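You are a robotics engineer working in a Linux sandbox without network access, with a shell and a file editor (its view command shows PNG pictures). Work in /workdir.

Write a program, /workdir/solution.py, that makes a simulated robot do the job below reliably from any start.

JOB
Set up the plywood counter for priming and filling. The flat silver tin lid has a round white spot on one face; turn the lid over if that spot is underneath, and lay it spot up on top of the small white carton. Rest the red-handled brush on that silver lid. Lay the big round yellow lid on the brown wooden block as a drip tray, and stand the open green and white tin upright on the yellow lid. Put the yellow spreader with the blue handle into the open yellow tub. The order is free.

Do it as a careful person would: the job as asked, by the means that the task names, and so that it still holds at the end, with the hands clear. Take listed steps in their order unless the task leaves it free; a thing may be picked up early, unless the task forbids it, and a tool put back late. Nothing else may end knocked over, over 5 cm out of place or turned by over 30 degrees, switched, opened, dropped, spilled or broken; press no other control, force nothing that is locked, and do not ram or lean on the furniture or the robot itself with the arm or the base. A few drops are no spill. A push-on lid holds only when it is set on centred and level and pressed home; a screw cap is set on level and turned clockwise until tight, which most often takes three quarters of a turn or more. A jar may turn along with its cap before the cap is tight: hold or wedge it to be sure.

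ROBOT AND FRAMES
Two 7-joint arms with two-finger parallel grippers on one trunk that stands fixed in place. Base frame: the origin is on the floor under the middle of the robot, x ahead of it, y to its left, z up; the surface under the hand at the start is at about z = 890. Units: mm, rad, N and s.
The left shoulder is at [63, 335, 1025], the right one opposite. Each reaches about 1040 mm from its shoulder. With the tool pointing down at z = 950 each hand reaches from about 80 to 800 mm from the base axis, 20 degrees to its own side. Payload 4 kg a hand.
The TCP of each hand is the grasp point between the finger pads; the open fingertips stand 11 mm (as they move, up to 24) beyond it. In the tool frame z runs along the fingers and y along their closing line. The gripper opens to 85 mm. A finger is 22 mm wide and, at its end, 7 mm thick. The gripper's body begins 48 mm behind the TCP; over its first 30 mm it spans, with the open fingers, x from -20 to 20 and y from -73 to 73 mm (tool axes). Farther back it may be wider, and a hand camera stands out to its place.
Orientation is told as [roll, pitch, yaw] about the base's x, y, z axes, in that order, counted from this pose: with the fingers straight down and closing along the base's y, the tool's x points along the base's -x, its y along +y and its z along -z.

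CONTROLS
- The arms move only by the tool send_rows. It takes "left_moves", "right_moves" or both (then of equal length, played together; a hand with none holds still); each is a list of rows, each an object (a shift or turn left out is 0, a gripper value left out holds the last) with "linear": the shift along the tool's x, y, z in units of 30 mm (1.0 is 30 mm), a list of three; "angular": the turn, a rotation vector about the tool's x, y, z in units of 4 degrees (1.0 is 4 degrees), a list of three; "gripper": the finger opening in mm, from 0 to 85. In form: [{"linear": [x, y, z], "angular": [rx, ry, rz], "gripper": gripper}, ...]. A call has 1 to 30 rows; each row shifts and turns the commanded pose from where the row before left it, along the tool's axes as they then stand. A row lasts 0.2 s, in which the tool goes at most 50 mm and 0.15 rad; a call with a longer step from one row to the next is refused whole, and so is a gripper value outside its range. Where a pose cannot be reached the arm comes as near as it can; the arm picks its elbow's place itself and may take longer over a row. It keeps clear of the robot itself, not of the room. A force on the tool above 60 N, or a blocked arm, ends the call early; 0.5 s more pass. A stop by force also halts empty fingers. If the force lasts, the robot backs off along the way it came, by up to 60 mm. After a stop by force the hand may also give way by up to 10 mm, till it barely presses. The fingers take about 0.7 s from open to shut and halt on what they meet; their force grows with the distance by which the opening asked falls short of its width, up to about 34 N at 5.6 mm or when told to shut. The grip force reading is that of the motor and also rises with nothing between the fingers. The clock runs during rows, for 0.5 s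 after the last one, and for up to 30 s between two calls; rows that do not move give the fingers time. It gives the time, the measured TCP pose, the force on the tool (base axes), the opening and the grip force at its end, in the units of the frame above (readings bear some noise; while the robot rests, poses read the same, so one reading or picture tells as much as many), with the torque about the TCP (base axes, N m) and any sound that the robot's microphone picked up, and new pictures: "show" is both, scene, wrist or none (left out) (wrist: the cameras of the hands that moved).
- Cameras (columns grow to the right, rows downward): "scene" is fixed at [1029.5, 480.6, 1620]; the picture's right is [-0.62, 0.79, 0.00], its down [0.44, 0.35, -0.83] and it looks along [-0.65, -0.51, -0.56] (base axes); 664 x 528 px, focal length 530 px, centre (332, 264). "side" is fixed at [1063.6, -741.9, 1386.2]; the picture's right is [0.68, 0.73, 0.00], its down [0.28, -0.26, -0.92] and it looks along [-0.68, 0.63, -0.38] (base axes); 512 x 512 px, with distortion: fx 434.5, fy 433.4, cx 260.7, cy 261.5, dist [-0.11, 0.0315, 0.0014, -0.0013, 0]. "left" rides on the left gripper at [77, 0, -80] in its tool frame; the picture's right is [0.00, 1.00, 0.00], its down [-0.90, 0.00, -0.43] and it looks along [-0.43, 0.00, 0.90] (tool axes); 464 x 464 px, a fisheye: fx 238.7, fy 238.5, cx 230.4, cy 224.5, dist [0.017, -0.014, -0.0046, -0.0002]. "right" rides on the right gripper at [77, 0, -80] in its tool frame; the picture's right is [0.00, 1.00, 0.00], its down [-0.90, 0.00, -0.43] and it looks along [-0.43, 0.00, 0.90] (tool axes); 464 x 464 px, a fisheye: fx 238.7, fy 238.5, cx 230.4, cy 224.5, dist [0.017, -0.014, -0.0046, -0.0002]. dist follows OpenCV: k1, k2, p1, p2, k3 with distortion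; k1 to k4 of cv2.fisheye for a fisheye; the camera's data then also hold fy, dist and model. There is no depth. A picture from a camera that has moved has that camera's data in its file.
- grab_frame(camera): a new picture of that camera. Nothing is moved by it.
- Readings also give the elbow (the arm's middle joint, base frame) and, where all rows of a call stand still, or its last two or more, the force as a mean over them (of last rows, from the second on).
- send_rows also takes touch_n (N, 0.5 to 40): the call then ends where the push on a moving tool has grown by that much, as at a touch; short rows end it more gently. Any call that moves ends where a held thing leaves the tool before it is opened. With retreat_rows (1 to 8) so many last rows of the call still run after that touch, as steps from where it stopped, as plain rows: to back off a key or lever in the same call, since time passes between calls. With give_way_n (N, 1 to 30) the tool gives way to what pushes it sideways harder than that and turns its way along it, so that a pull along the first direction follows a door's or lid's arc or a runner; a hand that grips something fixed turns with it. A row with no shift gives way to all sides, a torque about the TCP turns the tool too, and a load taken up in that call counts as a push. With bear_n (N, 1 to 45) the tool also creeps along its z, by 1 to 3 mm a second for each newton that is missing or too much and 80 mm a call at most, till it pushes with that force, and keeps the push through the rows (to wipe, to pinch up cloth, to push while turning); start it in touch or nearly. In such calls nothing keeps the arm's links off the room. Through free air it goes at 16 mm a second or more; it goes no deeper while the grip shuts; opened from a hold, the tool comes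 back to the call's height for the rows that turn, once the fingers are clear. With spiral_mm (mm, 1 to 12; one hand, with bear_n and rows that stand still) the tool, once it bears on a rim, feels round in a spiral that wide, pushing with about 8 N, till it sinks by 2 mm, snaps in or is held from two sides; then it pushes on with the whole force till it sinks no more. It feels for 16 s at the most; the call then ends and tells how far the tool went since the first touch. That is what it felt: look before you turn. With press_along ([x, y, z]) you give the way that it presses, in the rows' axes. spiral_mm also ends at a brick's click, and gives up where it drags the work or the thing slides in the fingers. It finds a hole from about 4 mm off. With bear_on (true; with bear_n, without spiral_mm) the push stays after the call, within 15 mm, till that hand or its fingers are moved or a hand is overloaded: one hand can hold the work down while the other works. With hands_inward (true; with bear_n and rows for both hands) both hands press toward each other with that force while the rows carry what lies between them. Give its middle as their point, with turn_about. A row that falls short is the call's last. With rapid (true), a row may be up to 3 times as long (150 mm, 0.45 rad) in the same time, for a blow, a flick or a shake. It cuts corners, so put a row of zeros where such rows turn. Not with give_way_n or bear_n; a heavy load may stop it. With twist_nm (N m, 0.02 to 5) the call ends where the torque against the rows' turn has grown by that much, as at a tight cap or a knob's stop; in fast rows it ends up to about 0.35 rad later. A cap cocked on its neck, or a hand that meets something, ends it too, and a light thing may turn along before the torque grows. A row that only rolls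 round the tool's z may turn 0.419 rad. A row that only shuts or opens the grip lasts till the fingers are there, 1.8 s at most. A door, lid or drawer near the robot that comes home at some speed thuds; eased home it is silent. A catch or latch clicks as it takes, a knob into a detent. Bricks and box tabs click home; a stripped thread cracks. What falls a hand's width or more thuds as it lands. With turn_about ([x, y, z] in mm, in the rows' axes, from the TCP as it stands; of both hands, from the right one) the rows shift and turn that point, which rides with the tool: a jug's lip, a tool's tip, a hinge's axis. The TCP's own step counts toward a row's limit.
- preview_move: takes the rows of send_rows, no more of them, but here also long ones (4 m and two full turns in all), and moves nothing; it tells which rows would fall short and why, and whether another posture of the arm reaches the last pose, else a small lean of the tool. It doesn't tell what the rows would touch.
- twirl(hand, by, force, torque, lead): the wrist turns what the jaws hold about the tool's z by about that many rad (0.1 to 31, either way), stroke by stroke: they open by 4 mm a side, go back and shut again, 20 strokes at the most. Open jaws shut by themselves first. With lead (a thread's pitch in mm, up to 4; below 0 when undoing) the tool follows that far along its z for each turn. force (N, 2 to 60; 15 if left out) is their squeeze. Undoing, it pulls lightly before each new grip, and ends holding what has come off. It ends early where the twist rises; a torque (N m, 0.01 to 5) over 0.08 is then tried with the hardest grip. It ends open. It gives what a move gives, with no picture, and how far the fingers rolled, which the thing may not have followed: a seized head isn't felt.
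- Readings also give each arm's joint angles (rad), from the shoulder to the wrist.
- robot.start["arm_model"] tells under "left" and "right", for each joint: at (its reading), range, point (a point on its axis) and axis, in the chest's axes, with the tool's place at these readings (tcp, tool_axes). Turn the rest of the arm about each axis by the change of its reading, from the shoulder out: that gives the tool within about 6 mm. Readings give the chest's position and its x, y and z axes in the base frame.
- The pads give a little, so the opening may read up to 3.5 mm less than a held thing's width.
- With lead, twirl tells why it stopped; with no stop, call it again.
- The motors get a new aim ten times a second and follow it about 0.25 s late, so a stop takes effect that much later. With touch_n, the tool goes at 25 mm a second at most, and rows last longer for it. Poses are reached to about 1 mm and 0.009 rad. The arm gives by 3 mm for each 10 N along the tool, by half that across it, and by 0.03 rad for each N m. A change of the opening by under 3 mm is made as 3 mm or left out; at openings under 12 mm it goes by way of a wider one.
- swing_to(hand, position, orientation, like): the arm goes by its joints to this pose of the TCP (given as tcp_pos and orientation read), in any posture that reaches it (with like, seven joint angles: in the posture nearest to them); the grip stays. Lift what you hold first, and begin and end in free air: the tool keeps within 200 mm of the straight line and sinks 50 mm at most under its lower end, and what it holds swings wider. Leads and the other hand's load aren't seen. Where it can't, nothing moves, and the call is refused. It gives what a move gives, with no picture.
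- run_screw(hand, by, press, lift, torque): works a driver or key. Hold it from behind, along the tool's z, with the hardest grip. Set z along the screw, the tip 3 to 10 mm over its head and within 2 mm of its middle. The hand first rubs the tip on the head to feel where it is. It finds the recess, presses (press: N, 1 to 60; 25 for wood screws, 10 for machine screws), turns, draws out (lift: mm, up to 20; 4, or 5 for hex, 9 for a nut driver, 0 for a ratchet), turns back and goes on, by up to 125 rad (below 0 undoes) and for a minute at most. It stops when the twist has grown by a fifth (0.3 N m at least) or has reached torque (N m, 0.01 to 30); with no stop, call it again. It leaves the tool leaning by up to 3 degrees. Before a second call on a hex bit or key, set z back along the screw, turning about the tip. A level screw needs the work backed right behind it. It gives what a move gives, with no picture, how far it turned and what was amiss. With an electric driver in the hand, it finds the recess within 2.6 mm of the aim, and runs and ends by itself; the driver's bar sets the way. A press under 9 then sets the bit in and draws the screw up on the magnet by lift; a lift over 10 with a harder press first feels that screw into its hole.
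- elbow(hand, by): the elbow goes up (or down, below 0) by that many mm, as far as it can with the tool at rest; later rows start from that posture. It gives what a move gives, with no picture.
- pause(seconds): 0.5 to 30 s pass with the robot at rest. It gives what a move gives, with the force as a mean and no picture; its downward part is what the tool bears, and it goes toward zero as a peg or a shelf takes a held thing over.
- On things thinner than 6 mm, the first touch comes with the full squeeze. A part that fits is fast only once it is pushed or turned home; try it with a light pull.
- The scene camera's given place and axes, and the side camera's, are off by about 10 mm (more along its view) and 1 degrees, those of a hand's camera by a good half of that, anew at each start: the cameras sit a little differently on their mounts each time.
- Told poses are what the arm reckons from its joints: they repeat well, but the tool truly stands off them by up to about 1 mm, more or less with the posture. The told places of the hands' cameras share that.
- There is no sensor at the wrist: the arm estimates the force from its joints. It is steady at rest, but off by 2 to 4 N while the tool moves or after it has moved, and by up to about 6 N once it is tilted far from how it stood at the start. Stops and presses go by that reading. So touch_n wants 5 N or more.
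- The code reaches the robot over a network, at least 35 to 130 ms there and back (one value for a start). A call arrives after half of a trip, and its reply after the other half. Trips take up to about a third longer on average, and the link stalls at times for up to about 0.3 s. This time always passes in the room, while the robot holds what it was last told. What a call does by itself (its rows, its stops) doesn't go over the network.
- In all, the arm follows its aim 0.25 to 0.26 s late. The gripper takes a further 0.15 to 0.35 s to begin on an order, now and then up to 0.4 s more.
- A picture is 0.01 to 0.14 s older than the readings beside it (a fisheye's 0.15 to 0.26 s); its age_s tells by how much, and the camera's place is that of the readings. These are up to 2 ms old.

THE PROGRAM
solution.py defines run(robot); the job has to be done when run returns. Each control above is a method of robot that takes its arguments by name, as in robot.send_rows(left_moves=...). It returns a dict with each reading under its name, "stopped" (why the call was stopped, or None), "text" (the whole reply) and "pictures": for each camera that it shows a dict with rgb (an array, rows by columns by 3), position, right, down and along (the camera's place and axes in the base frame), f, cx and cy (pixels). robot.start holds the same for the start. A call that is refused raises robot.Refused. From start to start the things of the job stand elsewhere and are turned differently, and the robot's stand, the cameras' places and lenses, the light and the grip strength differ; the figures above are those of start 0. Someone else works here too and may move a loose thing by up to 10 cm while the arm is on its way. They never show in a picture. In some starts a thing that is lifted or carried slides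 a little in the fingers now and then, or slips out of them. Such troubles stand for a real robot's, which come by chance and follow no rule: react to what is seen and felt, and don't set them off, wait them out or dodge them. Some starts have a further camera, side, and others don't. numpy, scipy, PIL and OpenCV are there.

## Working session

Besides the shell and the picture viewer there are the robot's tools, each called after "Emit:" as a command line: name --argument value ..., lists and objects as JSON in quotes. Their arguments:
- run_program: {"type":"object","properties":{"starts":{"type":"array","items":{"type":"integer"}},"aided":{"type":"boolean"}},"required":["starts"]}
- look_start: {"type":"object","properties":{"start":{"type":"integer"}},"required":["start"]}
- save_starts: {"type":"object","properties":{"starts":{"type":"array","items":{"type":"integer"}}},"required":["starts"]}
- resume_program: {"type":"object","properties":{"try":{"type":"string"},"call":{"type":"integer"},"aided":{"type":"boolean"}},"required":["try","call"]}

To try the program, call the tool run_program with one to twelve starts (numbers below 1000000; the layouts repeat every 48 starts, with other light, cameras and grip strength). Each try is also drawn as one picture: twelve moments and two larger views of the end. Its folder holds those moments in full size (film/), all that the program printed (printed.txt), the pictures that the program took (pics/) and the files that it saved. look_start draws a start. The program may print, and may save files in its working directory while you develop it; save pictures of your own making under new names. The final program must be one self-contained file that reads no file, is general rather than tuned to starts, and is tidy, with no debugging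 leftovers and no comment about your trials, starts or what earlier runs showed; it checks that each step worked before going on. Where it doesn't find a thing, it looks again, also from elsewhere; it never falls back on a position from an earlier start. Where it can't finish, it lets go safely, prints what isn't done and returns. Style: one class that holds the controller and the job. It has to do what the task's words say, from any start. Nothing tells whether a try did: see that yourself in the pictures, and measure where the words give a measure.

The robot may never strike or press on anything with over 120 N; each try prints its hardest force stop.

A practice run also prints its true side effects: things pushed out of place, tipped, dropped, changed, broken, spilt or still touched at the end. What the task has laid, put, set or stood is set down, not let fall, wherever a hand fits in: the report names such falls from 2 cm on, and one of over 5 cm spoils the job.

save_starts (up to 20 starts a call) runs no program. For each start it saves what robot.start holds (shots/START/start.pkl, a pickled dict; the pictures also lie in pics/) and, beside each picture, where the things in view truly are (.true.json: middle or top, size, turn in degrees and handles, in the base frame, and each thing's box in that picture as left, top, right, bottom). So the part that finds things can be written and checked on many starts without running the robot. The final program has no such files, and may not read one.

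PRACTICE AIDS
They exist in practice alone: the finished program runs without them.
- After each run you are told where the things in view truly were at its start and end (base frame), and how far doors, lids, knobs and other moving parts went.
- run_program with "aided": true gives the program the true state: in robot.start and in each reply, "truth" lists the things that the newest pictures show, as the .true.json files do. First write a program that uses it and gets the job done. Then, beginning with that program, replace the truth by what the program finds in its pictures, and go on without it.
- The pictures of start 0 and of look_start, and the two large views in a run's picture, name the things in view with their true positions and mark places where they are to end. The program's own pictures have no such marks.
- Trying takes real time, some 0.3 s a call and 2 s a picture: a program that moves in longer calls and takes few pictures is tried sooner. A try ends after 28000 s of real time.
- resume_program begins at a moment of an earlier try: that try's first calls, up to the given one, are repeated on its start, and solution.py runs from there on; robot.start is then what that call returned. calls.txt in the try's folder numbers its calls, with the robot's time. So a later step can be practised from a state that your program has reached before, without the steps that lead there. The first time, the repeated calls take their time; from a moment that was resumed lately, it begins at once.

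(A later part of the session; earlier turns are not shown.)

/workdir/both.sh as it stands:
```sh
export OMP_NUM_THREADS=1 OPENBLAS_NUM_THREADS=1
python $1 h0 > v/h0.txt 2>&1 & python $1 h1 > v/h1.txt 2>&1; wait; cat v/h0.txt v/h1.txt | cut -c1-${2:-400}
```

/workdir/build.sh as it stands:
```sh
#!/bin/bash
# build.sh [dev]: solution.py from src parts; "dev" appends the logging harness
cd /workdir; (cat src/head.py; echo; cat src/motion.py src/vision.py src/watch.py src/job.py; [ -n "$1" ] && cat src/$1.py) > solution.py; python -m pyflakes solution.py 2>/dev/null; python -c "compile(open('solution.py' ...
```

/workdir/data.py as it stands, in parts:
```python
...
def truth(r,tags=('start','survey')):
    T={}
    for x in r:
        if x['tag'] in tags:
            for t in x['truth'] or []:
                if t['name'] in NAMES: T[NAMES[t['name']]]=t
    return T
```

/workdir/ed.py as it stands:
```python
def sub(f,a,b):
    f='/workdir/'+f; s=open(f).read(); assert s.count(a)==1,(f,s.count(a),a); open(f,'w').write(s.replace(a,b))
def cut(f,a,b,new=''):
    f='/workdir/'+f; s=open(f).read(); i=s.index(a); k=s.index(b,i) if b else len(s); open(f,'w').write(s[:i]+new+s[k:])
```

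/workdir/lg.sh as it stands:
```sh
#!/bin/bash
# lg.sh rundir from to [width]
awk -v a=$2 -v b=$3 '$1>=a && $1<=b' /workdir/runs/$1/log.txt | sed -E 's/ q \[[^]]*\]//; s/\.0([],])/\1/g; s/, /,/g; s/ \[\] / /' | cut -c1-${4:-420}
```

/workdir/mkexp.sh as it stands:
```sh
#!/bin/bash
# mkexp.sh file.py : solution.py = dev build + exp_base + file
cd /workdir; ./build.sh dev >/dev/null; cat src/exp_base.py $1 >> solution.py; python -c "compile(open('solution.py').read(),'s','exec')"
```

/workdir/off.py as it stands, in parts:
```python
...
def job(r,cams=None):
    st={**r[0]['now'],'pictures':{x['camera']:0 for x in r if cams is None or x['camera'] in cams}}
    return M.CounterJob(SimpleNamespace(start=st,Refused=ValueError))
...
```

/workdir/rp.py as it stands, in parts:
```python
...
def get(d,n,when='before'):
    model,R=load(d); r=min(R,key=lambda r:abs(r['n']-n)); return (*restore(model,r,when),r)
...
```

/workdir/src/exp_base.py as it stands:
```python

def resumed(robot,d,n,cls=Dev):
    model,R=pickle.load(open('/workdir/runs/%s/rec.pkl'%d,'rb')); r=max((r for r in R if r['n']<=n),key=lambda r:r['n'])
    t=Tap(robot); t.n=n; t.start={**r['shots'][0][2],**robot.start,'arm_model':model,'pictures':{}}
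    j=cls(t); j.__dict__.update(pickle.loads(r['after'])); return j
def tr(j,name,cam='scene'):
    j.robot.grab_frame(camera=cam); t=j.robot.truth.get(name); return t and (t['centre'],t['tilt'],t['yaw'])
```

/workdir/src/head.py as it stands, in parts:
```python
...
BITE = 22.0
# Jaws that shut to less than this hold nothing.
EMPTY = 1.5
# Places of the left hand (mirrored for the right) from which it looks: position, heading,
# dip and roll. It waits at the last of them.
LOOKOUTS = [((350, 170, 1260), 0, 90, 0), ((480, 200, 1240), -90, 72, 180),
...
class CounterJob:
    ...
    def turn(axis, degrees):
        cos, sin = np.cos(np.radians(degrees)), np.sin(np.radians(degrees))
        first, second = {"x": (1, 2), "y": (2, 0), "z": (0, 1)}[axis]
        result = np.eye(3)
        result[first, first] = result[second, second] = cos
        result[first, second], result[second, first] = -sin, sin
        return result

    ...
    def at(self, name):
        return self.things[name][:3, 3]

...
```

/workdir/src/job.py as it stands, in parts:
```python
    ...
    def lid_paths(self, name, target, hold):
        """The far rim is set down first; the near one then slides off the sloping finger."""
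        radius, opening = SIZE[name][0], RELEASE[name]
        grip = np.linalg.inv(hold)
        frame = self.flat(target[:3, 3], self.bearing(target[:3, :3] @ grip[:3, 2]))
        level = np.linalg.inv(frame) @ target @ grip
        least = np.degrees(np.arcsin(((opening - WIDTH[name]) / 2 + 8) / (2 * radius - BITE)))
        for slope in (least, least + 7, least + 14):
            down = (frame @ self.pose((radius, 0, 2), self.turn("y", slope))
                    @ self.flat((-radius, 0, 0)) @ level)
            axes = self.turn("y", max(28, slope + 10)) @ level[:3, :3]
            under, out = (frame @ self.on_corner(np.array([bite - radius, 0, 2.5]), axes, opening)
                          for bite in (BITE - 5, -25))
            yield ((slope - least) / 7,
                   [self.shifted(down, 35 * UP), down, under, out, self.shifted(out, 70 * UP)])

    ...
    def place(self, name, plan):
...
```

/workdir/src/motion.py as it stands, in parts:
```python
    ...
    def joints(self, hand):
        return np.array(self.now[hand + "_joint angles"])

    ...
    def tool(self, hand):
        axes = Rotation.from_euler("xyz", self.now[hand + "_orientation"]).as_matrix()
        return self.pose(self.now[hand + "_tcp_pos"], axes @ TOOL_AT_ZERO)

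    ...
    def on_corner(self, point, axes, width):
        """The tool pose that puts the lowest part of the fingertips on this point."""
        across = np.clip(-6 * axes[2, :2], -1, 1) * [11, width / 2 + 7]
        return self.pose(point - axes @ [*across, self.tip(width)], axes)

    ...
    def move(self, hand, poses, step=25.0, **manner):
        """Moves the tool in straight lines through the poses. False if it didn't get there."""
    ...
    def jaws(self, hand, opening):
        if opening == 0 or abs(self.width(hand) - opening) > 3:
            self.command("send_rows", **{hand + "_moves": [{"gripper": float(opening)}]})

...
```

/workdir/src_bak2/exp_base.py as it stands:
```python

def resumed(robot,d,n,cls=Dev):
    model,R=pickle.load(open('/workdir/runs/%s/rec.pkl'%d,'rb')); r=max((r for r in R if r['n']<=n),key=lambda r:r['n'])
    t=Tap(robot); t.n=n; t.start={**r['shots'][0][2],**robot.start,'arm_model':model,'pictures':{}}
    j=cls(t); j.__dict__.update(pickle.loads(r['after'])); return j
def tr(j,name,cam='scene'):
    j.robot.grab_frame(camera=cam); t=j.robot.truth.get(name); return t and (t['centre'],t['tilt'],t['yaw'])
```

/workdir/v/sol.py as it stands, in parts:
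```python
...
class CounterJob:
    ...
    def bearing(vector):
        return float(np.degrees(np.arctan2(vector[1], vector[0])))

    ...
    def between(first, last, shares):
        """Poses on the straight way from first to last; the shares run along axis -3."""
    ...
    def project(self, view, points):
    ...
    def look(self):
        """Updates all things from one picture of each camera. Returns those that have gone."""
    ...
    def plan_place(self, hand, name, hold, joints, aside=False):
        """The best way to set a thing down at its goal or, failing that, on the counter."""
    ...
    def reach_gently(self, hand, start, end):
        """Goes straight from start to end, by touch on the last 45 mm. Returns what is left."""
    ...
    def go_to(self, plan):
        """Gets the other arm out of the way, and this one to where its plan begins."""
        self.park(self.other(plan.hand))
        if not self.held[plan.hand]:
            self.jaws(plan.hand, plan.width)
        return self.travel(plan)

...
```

View /workdir/runs/018_start171/film.png

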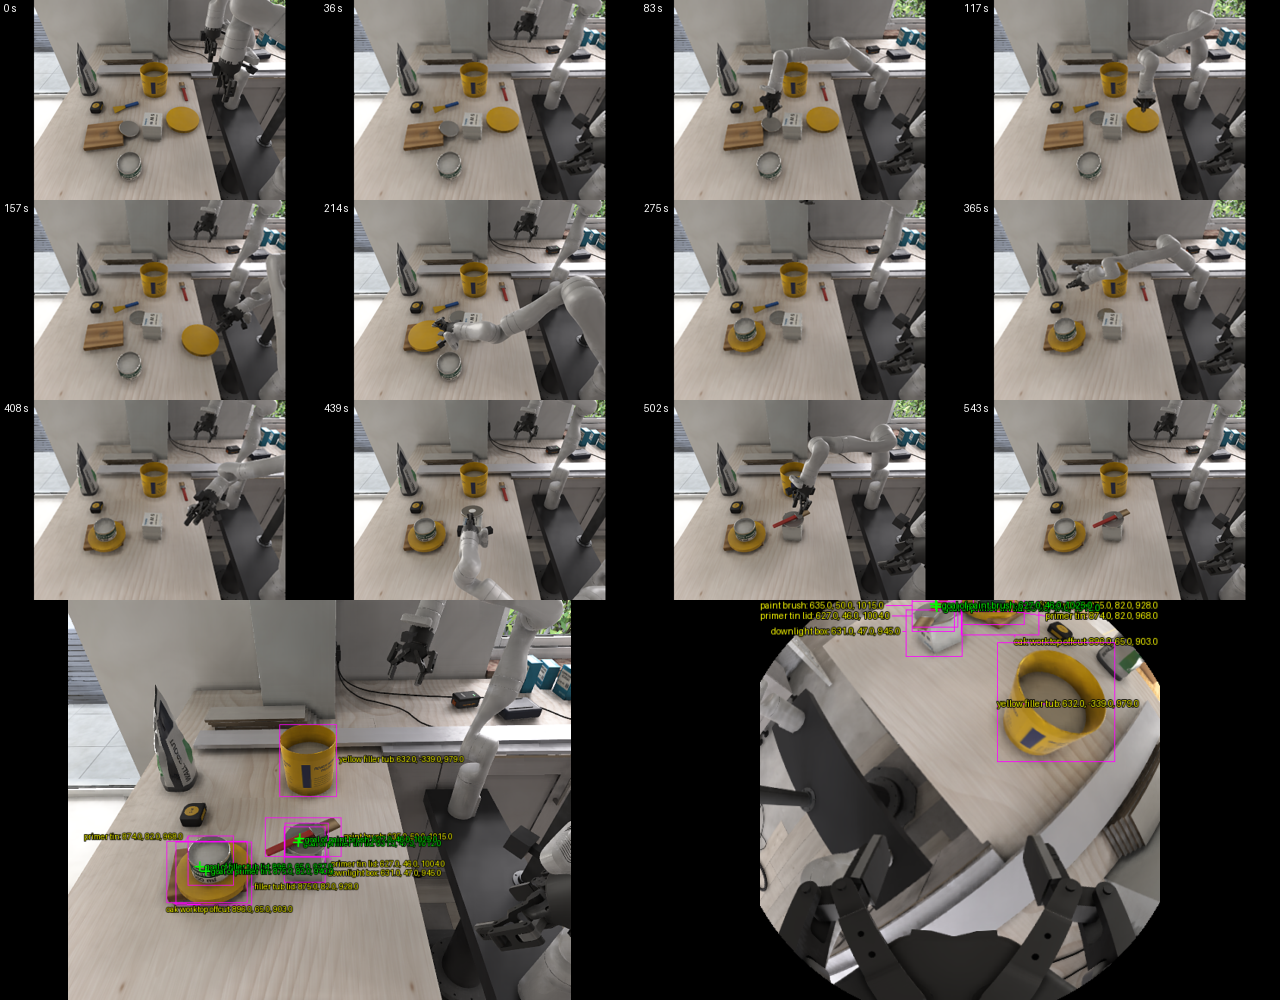

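```bash
cd /workdir && cat > /tmp/s.py <<'E'
import glob,re
for d in sorted(glob.glob('runs/01[678]_*')):
    out=[];last=None
    for l in open(d+'/log.txt'):
        m=re.match(r'(\d+) (survey|look).* spot (\w+) (\[.*?\]) gone',l)
        if m and m[4]!=last:
            last=m[4]; v=eval(m[4]); out.append('%s%s:%s'%(m[2][0],m[3][0],'%.2f'%max(v) if v else '-'))
    print(d[5:],' '.join(out))
E
python /tmp/s.py; ./lg.sh 018_start156 143 143 900; ./lg.sh 018_start171 27 27 900; cat inh.py
```

```text
016_start15 sF:-0.00 sF:0.00 sF:-0.00 lT:0.31 lT:0.18 sT:0.35 lT:0.19 lT:- lT:0.02 lT:0.22 lT:0.23 lT:0.32 lT:0.18 lT:0.20 lT:0.19 lT:0.22 lT:-
016_start24 sF:-0.00 lT:0.44 lT:0.49 sT:0.49 lT:0.47 sT:0.50 lT:0.49 sT:0.48 lT:0.48 sT:0.49 lT:0.49 lT:0.43 lT:-
016_start4 sF:0.01 lT:0.55 lT:0.47 lT:0.35 lT:-
016_start9 sF:-0.00 lT:0.25 lT:0.36 lT:0.45 lT:-
017_start13 sF:-0.00 lT:0.51 lT:0.55 lT:0.35 lT:-
017_start17 sF:-0.01 sF:-0.00 lT:0.42 lT:0.02 lT:0.10 lT:-
017_start27 sF:-0.00 sF:0.01 sF:-0.00 sF:0.00 sF:0.01 sF:0.01 sF:-0.00 sF:0.01 sF:0.01 lT:0.41 lT:0.59 lT:0.45 lT:-
017_start34 sF:-0.00 lT:0.56 lT:0.38 lT:0.46 lT:-
017_start39 sF:-0.00 lT:0.17 lT:0.21 lT:-0.02 lT:-
017_start8 sF:-0.00 sF:-0.01 lT:0.29 lT:0.38 lT:0.63 lT:-
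018_start155 sF:-0.00 lT:0.59 lT:0.52 lT:0.03 lT:-
018_start156 sF:-0.00 sF:-0.00 lT:0.12 lT:0.34 lT:0.35 lT:-
018_start158 sF:-0.00 sF:-0.00 lF:0.09 sT:0.40 lT:0.43 lT:0.36 lT:-
018_start163 sF:-0.00 lT:0.31 lT:0.22 lT:0.08 lT:-
018_start166 sF:-0.01 lT:0.63 lT:0.56 lT:0.30 lT:-
018_start171 sF:0.01 lT:0.39 lT:0.56 lT:0.63 lT:-
018_start173 sF:-0.00 lT:0.21 lT:0.17 lT:0.24 lT:-
018_start174 sF:-0.00 lT:0.28 lT:0.27 lT:0.23 lT:-
018_start175 sF:-0.00 sF:-0.00 lT:0.46 lT:0.32 sT:0.33 lT:0.31 lT:0.35 lT:0.35 lT:0.32 lT:0.37 lT:-
143 look tub(635,-360,890)0.63/72 e4 blo(721,119,890)0.68/76 e1 yel(718,114,916)0.64/90 e1 tin(717,113,937)0.61/143 e1 car(451,234,890)0.53/92 e2 sil(541,333,890)0.52/71 e2 spr(653,-348,1151)0.42/29 e13 bru(435,-265,890)0.52/43 e2 spot False [-0.009999999776482582,-0,-0.009999999776482582,-0,-0.03999999910593033,-0.17000000178813934,-0.009999999776482582,-0.009999999776482582] gone truth [('sil',[541,335,894],180),('yel',[718,114,933],0),('tin',[717,113,973],0),('spr',[657,-347,1164],54),('bru',[437,-265,896],1)]
143 ACT P spreader right 3.358777911629143 75.0
27 survey tub(632,-340,890)0.62/230 e2 blo(896,64,889)0.73/238 e1 yel(460,-49,889)0.80/288 e1 tin(730,259,889)0.60/315 e1 car(631,40,890)0.56/255 e1 sil(766,26,906)0.59/143 e2 spr(812,-167,889)0.64/176 e1 bru(425,-322,889)0.66/185 e2 spot False [0.009999999776482582,-0,-0.009999999776482582,-0,-0.07000000029802322,-0,-0,0,-0.009999999776482582,-0.029999999329447746] gone None truth [('sil',[766,28,911],163),('yel',[460,-50,906],0),('tin',[730,260,925],0),('spr',[812,-167,898],0),('bru',[425,-321,896],1)]
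from rp import *
for d in sys.argv[1:]:
  for dd in sorted(glob.glob('/workdir/runs/'+d)):
    dd=dd.split('/')[-1]; model,R=load(dd)
    for r in R:
        b,a=pickle.loads(r['before']),pickle.loads(r['after'])
        for h,l in b['held'].items():
            if not l or l.name not in r['truth']: continue
            j=M.CounterJob(SimpleNamespace(start={**r['shots'][0][2],'arm_model':model,'pictures':{}},Refused=ValueError))
            T=j.tool(h); t=r['truth'][l.name]; c=np.array([[0,0,16.5 if l.name=='yellow lid' else M.SIZE[l.name][2]/2]])
            loc=lambda hold: j.apply(hold,c)[0]
            tr=j.apply(np.linalg.inv(T),np.array([t['centre']],float))[0]
            P=T@l.hold; Q=T@a['held'][h].hold
            print(dd,r['n'],l.name[:3],'dip %2.0f'%np.degrees(np.arcsin(-T[2,2])),'w %.1f'%j.width(h),'f %.0f'%j.now[h+'_finger_force'],'truth-nominal (tool)',(tr-loc(l.hold)).round(),'(world)',(T[:3,:3]@(tr-loc(l.hold))).round(),'truth-seen',(tr-loc(a['held'][h].hold)).round(),'tilt nom %.0f seen %.0f true %s'%(np.degrees(np.arccos(P[2,2])),np.degrees(np.arccos(Q[2,2])),t['tilt']))
```

```bash
cd /workdir && python rp.py 4 150 018_start156:143:spre 018_start171:125:yellow 018_start171:134:yellow
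```

```text
(no output)
```

View /workdir/v/a.png

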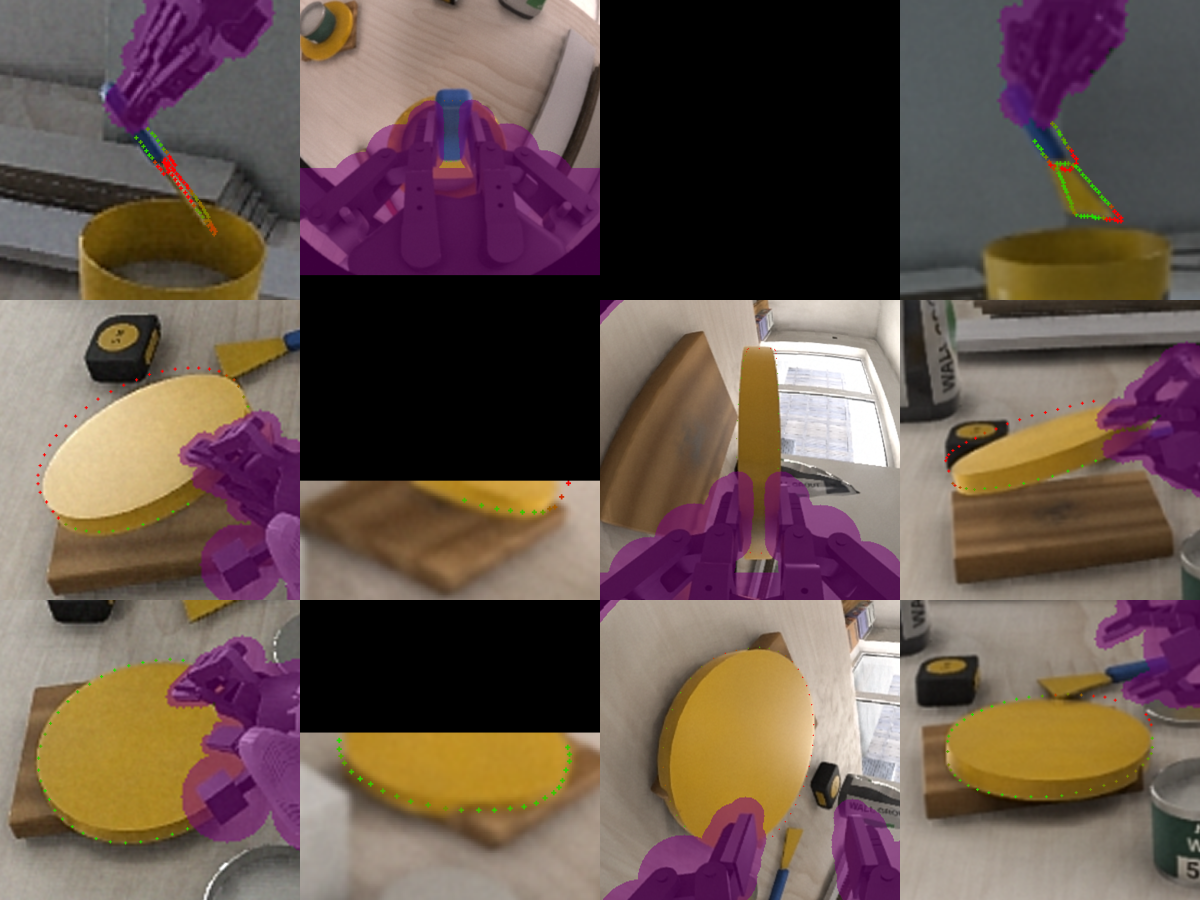

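```bash
cd /workdir && python inh.py '018_*' | cut -c5-190 | grep -E " (yel|spr) "; grep -E "^(104|125|134|145) look" runs/018_start171/log.txt | sed 's/.*truth//'
```

```text
start155 73 yel dip 14 w 20.0 f 40 truth-nominal (tool) [-1.  5. -3.] (world) [-4.  2. -4.] truth-seen [-1.  5. -1.] tilt nom 14 seen 14 true 18
start155 147 spr dip 35 w 23.9 f 41 truth-nominal (tool) [ 1. -1.  3.] (world) [ 2. -2. -1.] truth-seen [ 1. -1.  3.] tilt nom 0 seen 0 true 0
start155 185 spr dip 27 w 23.9 f 41 truth-nominal (tool) [2. 0. 7.] (world) [ 3. -6. -2.] truth-seen [4. 0. 3.] tilt nom 53 seen 53 true 56
start156 76 yel dip 14 w 20.0 f 40 truth-nominal (tool) [-2.  5. -2.] (world) [-4.  1. -5.] truth-seen [ 6.  5. -2.] tilt nom 14 seen 14 true 18
start156 143 spr dip 57 w 23.9 f 41 truth-nominal (tool) [ 4.  0. -1.] (world) [3. 1. 3.] truth-seen [13.  0. -1.] tilt nom 53 seen 53 true 54
start156 297 spr dip 27 w 23.9 f 40 truth-nominal (tool) [ 5. -0.  5.] (world) [4. 5. 2.] truth-seen [ 2. -0.  3.] tilt nom 53 seen 53 true 55
start158 79 yel dip 21 w 19.6 f 34 truth-nominal (tool) [  4. -12.  -7.] (world) [-9.  6. -9.] truth-seen [  1. -12.   3.] tilt nom 21 seen 21 true 29
start158 323 spr dip 37 w 23.9 f 34 truth-nominal (tool) [4. 0. 1.] (world) [2. 3. 3.] truth-seen [3. 0. 2.] tilt nom 53 seen 53 true 53
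start163 78 yel dip 14 w 20.4 f 22 truth-nominal (tool) [0. 3. 1.] (world) [ 1. -0. -3.] truth-seen [-1.  3. -2.] tilt nom 14 seen 14 true 17
start163 156 spr dip 57 w 24.1 f 22 truth-nominal (tool) [ 3.  0. -0.] (world) [2. 2. 2.] truth-seen [ 3.  0. -1.] tilt nom 53 seen 53 true 53
start166 80 yel dip 14 w 20.0 f 36 truth-nominal (tool) [ 2. -3. -7.] (world) [-8.  2. -1.] truth-seen [ 1. -3. -1.] tilt nom 14 seen 14 true 17
start166 153 spr dip 58 w 24.0 f 36 truth-nominal (tool) [2. 0. 1.] (world) [-1.  2. -0.] truth-seen [-0.  0.  4.] tilt nom 0 seen 0 true 1
start166 190 spr dip 37 w 24.0 f 36 truth-nominal (tool) [4. 0. 1.] (world) [3. 1. 3.] truth-seen [2. 0. 1.] tilt nom 53 seen 53 true 53
start173 74 yel dip 14 w 20.1 f 36 truth-nominal (tool) [-3.  7. -4.] (world) [-6.  1. -6.] truth-seen [-1.  7. -0.] tilt nom 14 seen 14 true 18
start173 160 spr dip 27 w 24.1 f 36 truth-nominal (tool) [-1. -0.  1.] (world) [ 0. -0. -1.] truth-seen [-1. -0.  1.] tilt nom 53 seen 53 true 53
start174 75 yel dip 14 w 20.4 f 37 truth-nominal (tool) [ 0.  4. -0.] (world) [-1. -0. -3.] truth-seen [1. 4. 1.] tilt nom 14 seen 14 true 16
start174 146 spr dip 37 w 24.0 f 37 truth-nominal (tool) [2. 0. 7.] (world) [ 4.  6. -3.] truth-seen [1. 0. 3.] tilt nom 53 seen 53 true 57
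start175 74 yel dip 14 w 20.0 f 33 truth-nominal (tool) [-3.  6. -2.] (world) [-4.  2. -5.] truth-seen [-1.  6.  1.] tilt nom 14 seen 14 true 18
start175 309 spr dip 27 w 23.9 f 33 truth-nominal (tool) [1. 0. 7.] (world) [ 5.  5. -2.] truth-seen [2. 0. 2.] tilt nom 53 seen 53 true 58
 []
 []
 []
 []
```

```bash
cd /workdir && sed -n '124,131p' runs/018_start171/calls.txt | cut -c1-400; cat e1.py; grep -c "truth \[\]" runs/018*/log.txt; grep -E "^[0-9]+ (look|survey)" runs/018_start171/log.txt | sed -E 's/^([0-9]+) .*truth/\1/' | cut -c1-60
```

```text
124 200.9 s grab_frame
125 201.0 s grab_frame
126 203.4 s send_rows
127 206.3 s send_rows
128 207.5 s send_rows
129 213.2 s send_rows
130 214.3 s pause
131 214.4 s grab_frame
def run(robot):
    class X(Dev):
        def grips(s,name):
            out=[]
            for roll in (0,180):
              for dip in (s.dip,180-s.dip):
                axes=s.aim(0,dip,roll); lean=abs(axes[0,2])
                out.append((0,s.pose(np.array([0,49.5-2*lean,70-s.deep])-4*axes[:,2],axes)))
            return out
        def plan_place(s,*a,**k): return SimpleNamespace(cost=0)
    j=resumed(robot,'014_start1',97,X); h='left'
    for j.dip,j.deep in [(58,9)]*4+[(58,19)]*4:
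        p=j.plan_pick(h,'tin',{0:(0,j.things['tin'])}); j.go_to(p)
        a,g,_=p.poses; j.reach_gently(h,a,g); j.jaws(h,0); print(j.dip,j.deep,'w',j.width(h),'f',j.now['left_finger_force'],end=' ')
        for z in (12,25,45,45):
            ok=j.move(h,[j.shifted(g,z*UP)],step=10); print('|',z,j.width(h),tr(j,'tin')[:2],'' if ok else 'STOP',end=' ')
            if not ok: break
        if ok: j.reach_gently(h,a,g)
        j.jaws(h,42); j.move(h,[a]); t=tr(j,'tin'); print('end',t); j.things['tin']=j.flat((*t[0][:2],TOP),j.random.random()*20)
runs/018_start155/log.txt:0
runs/018_start156/log.txt:0
runs/018_start158/log.txt:0
runs/018_start163/log.txt:0
runs/018_start166/log.txt:0
runs/018_start171/log.txt:15
runs/018_start173/log.txt:0
runs/018_start174/log.txt:0
runs/018_start175/log.txt:0
27 [('sil', [766.0, 28.0, 911.0], 163), ('yel', [460.0, -50.
35 [('sil', [766.0, 28.0, 911.0], 163), ('yel', [460.0, -50.
44 [('sil', [759.0, -6.0, 909.0], 165), ('yel', [460.0, -50.
57 [('sil', [759.0, -6.0, 909.0], 165), ('yel', [460.0, -50.
67 []
79 []
88 []
104 []
125 []
134 []
145 []
159 []
168 []
182 []
198 []
207 []
214 []
223 []
240 []
250 [('sil', [363.0, -128.0, 894.0], 180), ('yel', [875.0, 8
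265 [('sil', [363.0, -128.0, 894.0], 180), ('yel', [875.0, 8
282 [('sil', [629.0, 37.0, 1054.0], 14), ('yel', [875.0, 82.
291 [('sil', [627.0, 46.0, 1004.0], 0), ('yel', [875.0, 82.0
301 [('sil', [627.0, 46.0, 1004.0], 0), ('yel', [875.0, 82.0
319 [('sil', [627.0, 46.0, 1004.0], 0), ('yel', [875.0, 82.0
328 [('sil', [627.0, 46.0, 1004.0], 0), ('yel', [875.0, 82.0
357 [('sil', [627.0, 46.0, 1004.0], 0), ('yel', [875.0, 82.0
```

```bash
cd /workdir && cat > e1.py <<'E'
def run(robot):
    j=resumed(robot,'018_start171',125); h='left'; n='yellow lid'
    p=j.plan_place(h,n,j.held[h].hold,j.joints(h)); print([q[:3,3].round() for q in p.poses], j.tool(h)[:3,3], j.bearing(p.poses[1][:3,2]), j.bearing(j.tool(h)[:3,2]))
    j.go_to(p); above,down,under,out,up=p.poses; k=[0]
    def shot(t):
        ims=[j.robot.grab_frame(camera=c)['pictures'][c]['rgb'] for c in ('side','scene','left')]
        for c,im in zip('abc',ims): cv2.imwrite('x%d%s.png'%(k[0],c),im[...,::-1])
        k[0]+=1; T=j.robot.truth.get(n); print(t,j.tool(h)[:3,3],j.now['left_contact_force'],T and (T['centre'],T['tilt']))
    shot('above'); j.reach_gently(h,above,down); shot('down'); j.jaws(h,p.width); shot('open')
    j.move(h,[under],step=8); shot('under')
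    for q in j.between(under,out,[0.25,0.5,0.75,1]): j.move(h,[q],step=8); shot('out')
    j.move(h,[up],step=8); shot('up')
E
./mkexp.sh e1.py
```

```text
(no output)
```

Emit:
resume_program --try "018_start171" --call 125 --aided true

```text
start 171: the program ran to its end; ended at 218 s after 37 calls; force stops 0; side effects: none; picture: runs/019_start171/film.png
truly, at the start (base frame, mm): primer tin lid middle [766.0, 28.0, 911.0], turned 87.0 degrees; downlight box middle [631.0, 41.0, 945.0], turned 86.0 degrees; filler tub lid middle [460.0, -50.0, 906.0], turned -90.0 degrees; oak worktop offcut middle [896.0, 65.0, 903.0], turned -171.0 degrees; primer tin middle [730.0, 260.0, 925.0], turned -145.0 degrees; plastic spreader middle [812.0, -167.0, 898.0], turned 24.0 degrees; yellow filler tub middle [632.0, -339.0, 979.0], turned 88.0 degrees; paint brush middle [425.0, -321.0, 896.0], turned -85.0 degrees
truly, at the end (base frame, mm): 
truly, parts that move: peninsula top drawer slides from 0 (shut) to 410 (open) mm: 0 at the start, 0 to 0 on the way, 0 at the end; peninsula middle drawer slides from 0 (shut) to 410 (open) mm: 0 at the start, 0 to 0 on the way, 0 at the end
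[array([ 819.,  110., 1012.]), array([819., 110., 977.]), array([823., 106., 956.]), array([786., 127., 956.]), array([ 786.,  127., 1026.])] [ 820.   109.  1012.4] -30.00000000000003 -29.977362300394375
above [ 818.3  110.3 1012.9] [-2.8, 2.9, -0.2] None
down [819.2 110.7 980.7] [-3.7, 3.8, 3.6] None
open [818.9 110.4 977.6] [-2.2, 3.1, -0.1] None
under [823.  105.6 957. ] [-2.7, 1.8, -0.6] None
out [813.3 111.4 955.4] [-1.7, 1.5, 0.8] None
out [804.4 116.3 956.9] [-1.9, 2.5, 0.2] None
out [795.5 121.6 956.1] [-2.4, 2.7, -0.2] None
out [785.6 127.7 956.2] [-2.6, 1.0, 1.0] None
up [ 786.5  127.9 1026.6] [-2.1, 3.0, 0.0] None
```

```bash
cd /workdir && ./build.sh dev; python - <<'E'
import cv2,numpy as np
d='runs/019_start171/'
ims=[]
for k in (0,1,2,3,5,7):
    a=cv2.imread(d+'x%da.png'%k); b=cv2.imread(d+'x%db.png'%k); c=cv2.imread(d+'x%dc.png'%k)
    ims.append((a,b,c))
from rp import *
j,V,r=get('018_start171',125,'after')
P={v.camera:j.project(v,np.array([[870,80,950.]]))[0].astype(int) for v in V}
def cr(im,p,h): return cv2.resize(np.pad(im,((99,99),(99,99),(0,0)))[p[1]+99-h:p[1]+99+h,p[0]+99-h:p[0]+99+h],(260,260),interpolation=cv2.INTER_CUBIC)
cv2.imwrite('v/a.png',np.hstack([np.vstack([cr(a,P['side'],65),cr(b,P['scene'],85),cv2.resize(c,(260,260))]) for a,b,c in ims]))
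E
```

```text
1528 solution.py
```

View /workdir/v/a.png

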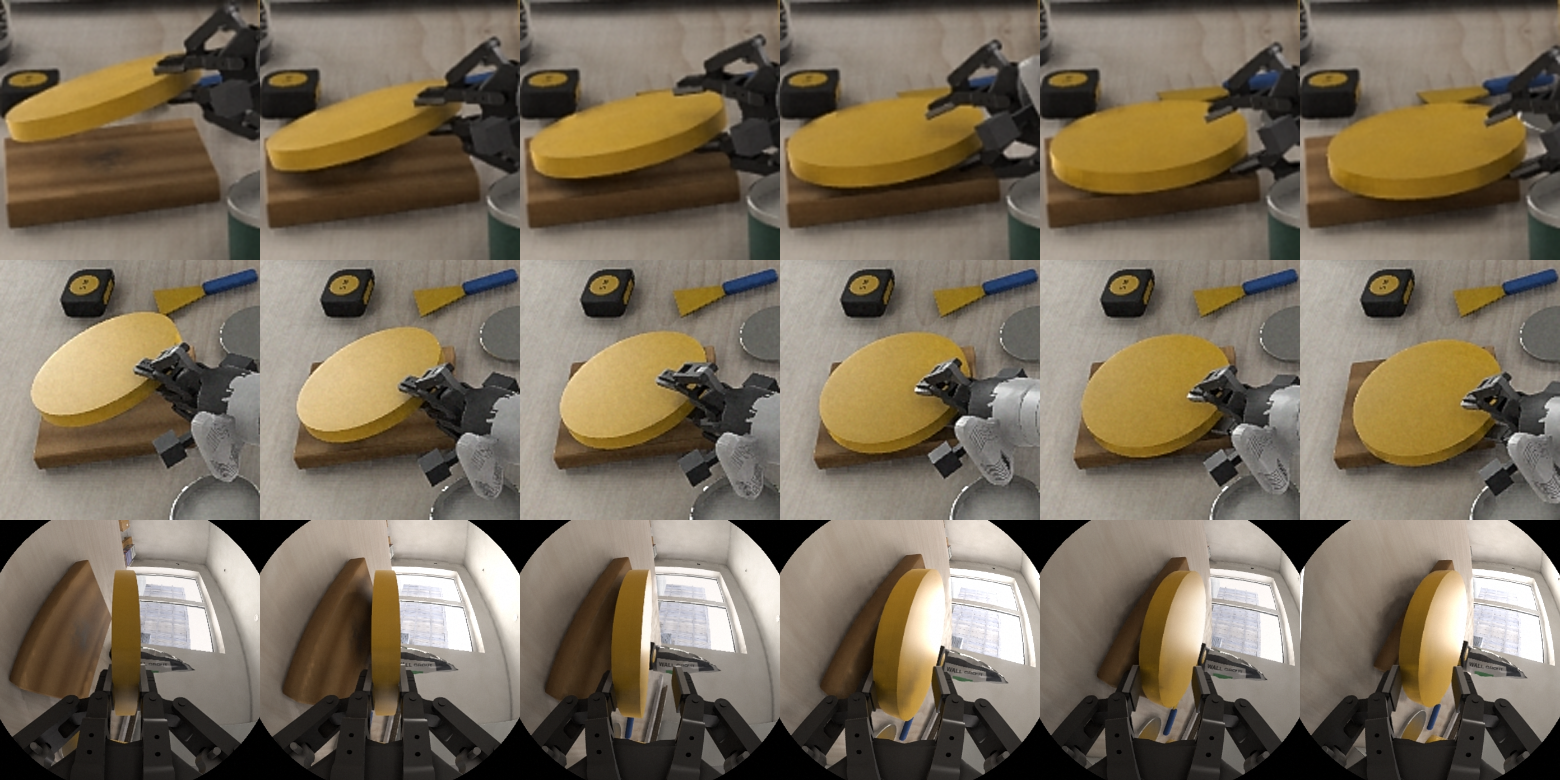

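```bash
cd /workdir && cat > /tmp/p.py <<'E'
from ed import *
sub('src/job.py','''            axes = self.turn("y", max(28, slope + 10)) @ level[:3, :3]
            under, out = (frame @ self.on_corner(np.array([bite - radius, 0, 2.5]), axes, opening)
                          for bite in (BITE - 5, -25))
''','''            under, out = (frame @ self.on_corner(np.array([bite - radius, 0, 2.5]),
                                                 self.turn("y", dip) @ level[:3, :3], opening)
                          for bite, dip in ((BITE - 5, max(A, slope + 10)), (-25, B)))
''')
sub('src/head.py','EMPTY = 1.5\n','EMPTY = 1.5\nA, B = 28, 48\n')
E
PYTHONPATH=. python /tmp/p.py; cat > e1.py <<'E'
def run(robot):
    j=resumed(robot,'018_start171',125); h='left'; n='yellow lid'
    p=j.plan_place(h,n,j.held[h].hold,j.joints(h)); print(p.cost,[q[:3,3].round() for q in p.poses], j.tool(h)[:3,3], j.bearing(p.poses[1][:3,2]), j.bearing(j.tool(h)[:3,2]))
    j.go_to(p); j.place(n,p); j.look(); print(j.at(n)-j.at('block'))
E
./mkexp.sh e1.py
```

```text
(no output)
```

Emit:
resume_program --try "018_start171" --call 125 --aided true

```text
start 171: the program ran to its end; ended at 216 s after 11 calls; force stops 0; side effects: none; picture: runs/020_start171/film.png
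truly, at the start (base frame, mm): primer tin lid middle [766.0, 28.0, 911.0], turned 87.0 degrees; downlight box middle [631.0, 41.0, 945.0], turned 86.0 degrees; filler tub lid middle [460.0, -50.0, 906.0], turned -90.0 degrees; oak worktop offcut middle [896.0, 65.0, 903.0], turned -171.0 degrees; primer tin middle [730.0, 260.0, 925.0], turned -145.0 degrees; plastic spreader middle [812.0, -167.0, 898.0], turned 24.0 degrees; yellow filler tub middle [632.0, -339.0, 979.0], turned 88.0 degrees; paint brush middle [425.0, -321.0, 896.0], turned -85.0 degrees
truly, at the end (base frame, mm): 
2.712848398909057 [array([ 819.,  110., 1012.]), array([819., 110., 977.]), array([823., 106., 956.]), array([797., 121., 956.]), array([ 797.,  121., 1026.])] [ 820.   109.  1012.4] -30.00000000000003 -29.977362300394375
Pye-l14@126 [136 look gone ['silver lid']] [-12.24165158   4.45671115  26.99872552]
```

```bash
cd /workdir && sed -i 's/^A, B = 28, 48/A, B = 38, 48/' src/head.py && ./mkexp.sh e1.py
```

```text
(no output)
```

Emit:
resume_program --try "018_start171" --call 125 --aided true

```text
start 171: the program ran to its end; ended at 216 s after 11 calls; force stops 0; side effects: none; picture: runs/021_start171/film.png
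truly, at the start (base frame, mm): primer tin lid middle [766.0, 28.0, 911.0], turned 87.0 degrees; downlight box middle [631.0, 41.0, 945.0], turned 86.0 degrees; filler tub lid middle [460.0, -50.0, 906.0], turned -90.0 degrees; oak worktop offcut middle [896.0, 65.0, 903.0], turned -171.0 degrees; primer tin middle [730.0, 260.0, 925.0], turned -145.0 degrees; plastic spreader middle [812.0, -167.0, 898.0], turned 24.0 degrees; yellow filler tub middle [632.0, -339.0, 979.0], turned 88.0 degrees; paint brush middle [425.0, -321.0, 896.0], turned -85.0 degrees
truly, at the end (base frame, mm): 
2.427330332703609 [array([ 819.,  110., 1012.]), array([819., 110., 977.]), array([828., 103., 957.]), array([797., 121., 956.]), array([ 797.,  121., 1026.])] [ 820.   109.  1012.4] -30.00000000000003 -29.977362300394375
Pye-l14@126 [136 look gone ['silver lid']] [-0.0503129  -3.21815073 26.99916365]
```

```bash
cd /workdir && cat > /tmp/p.py <<'E'
from ed import *
sub('src/job.py','((BITE - 5, max(A, slope + 10)), (-25, B)))','((BITE - 5, 38), (-25, 48)))')
sub('src/head.py','A, B = 38, 48\n','')
E
PYTHONPATH=. python /tmp/p.py; ./build.sh dev; cp v/h0.txt v/h0_old.txt; cp v/h1.txt v/h1_old.txt; nohup sh both.sh ksim.py 300 > v/all.txt 2>&1 &
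```

```text
1528 solution.py
```

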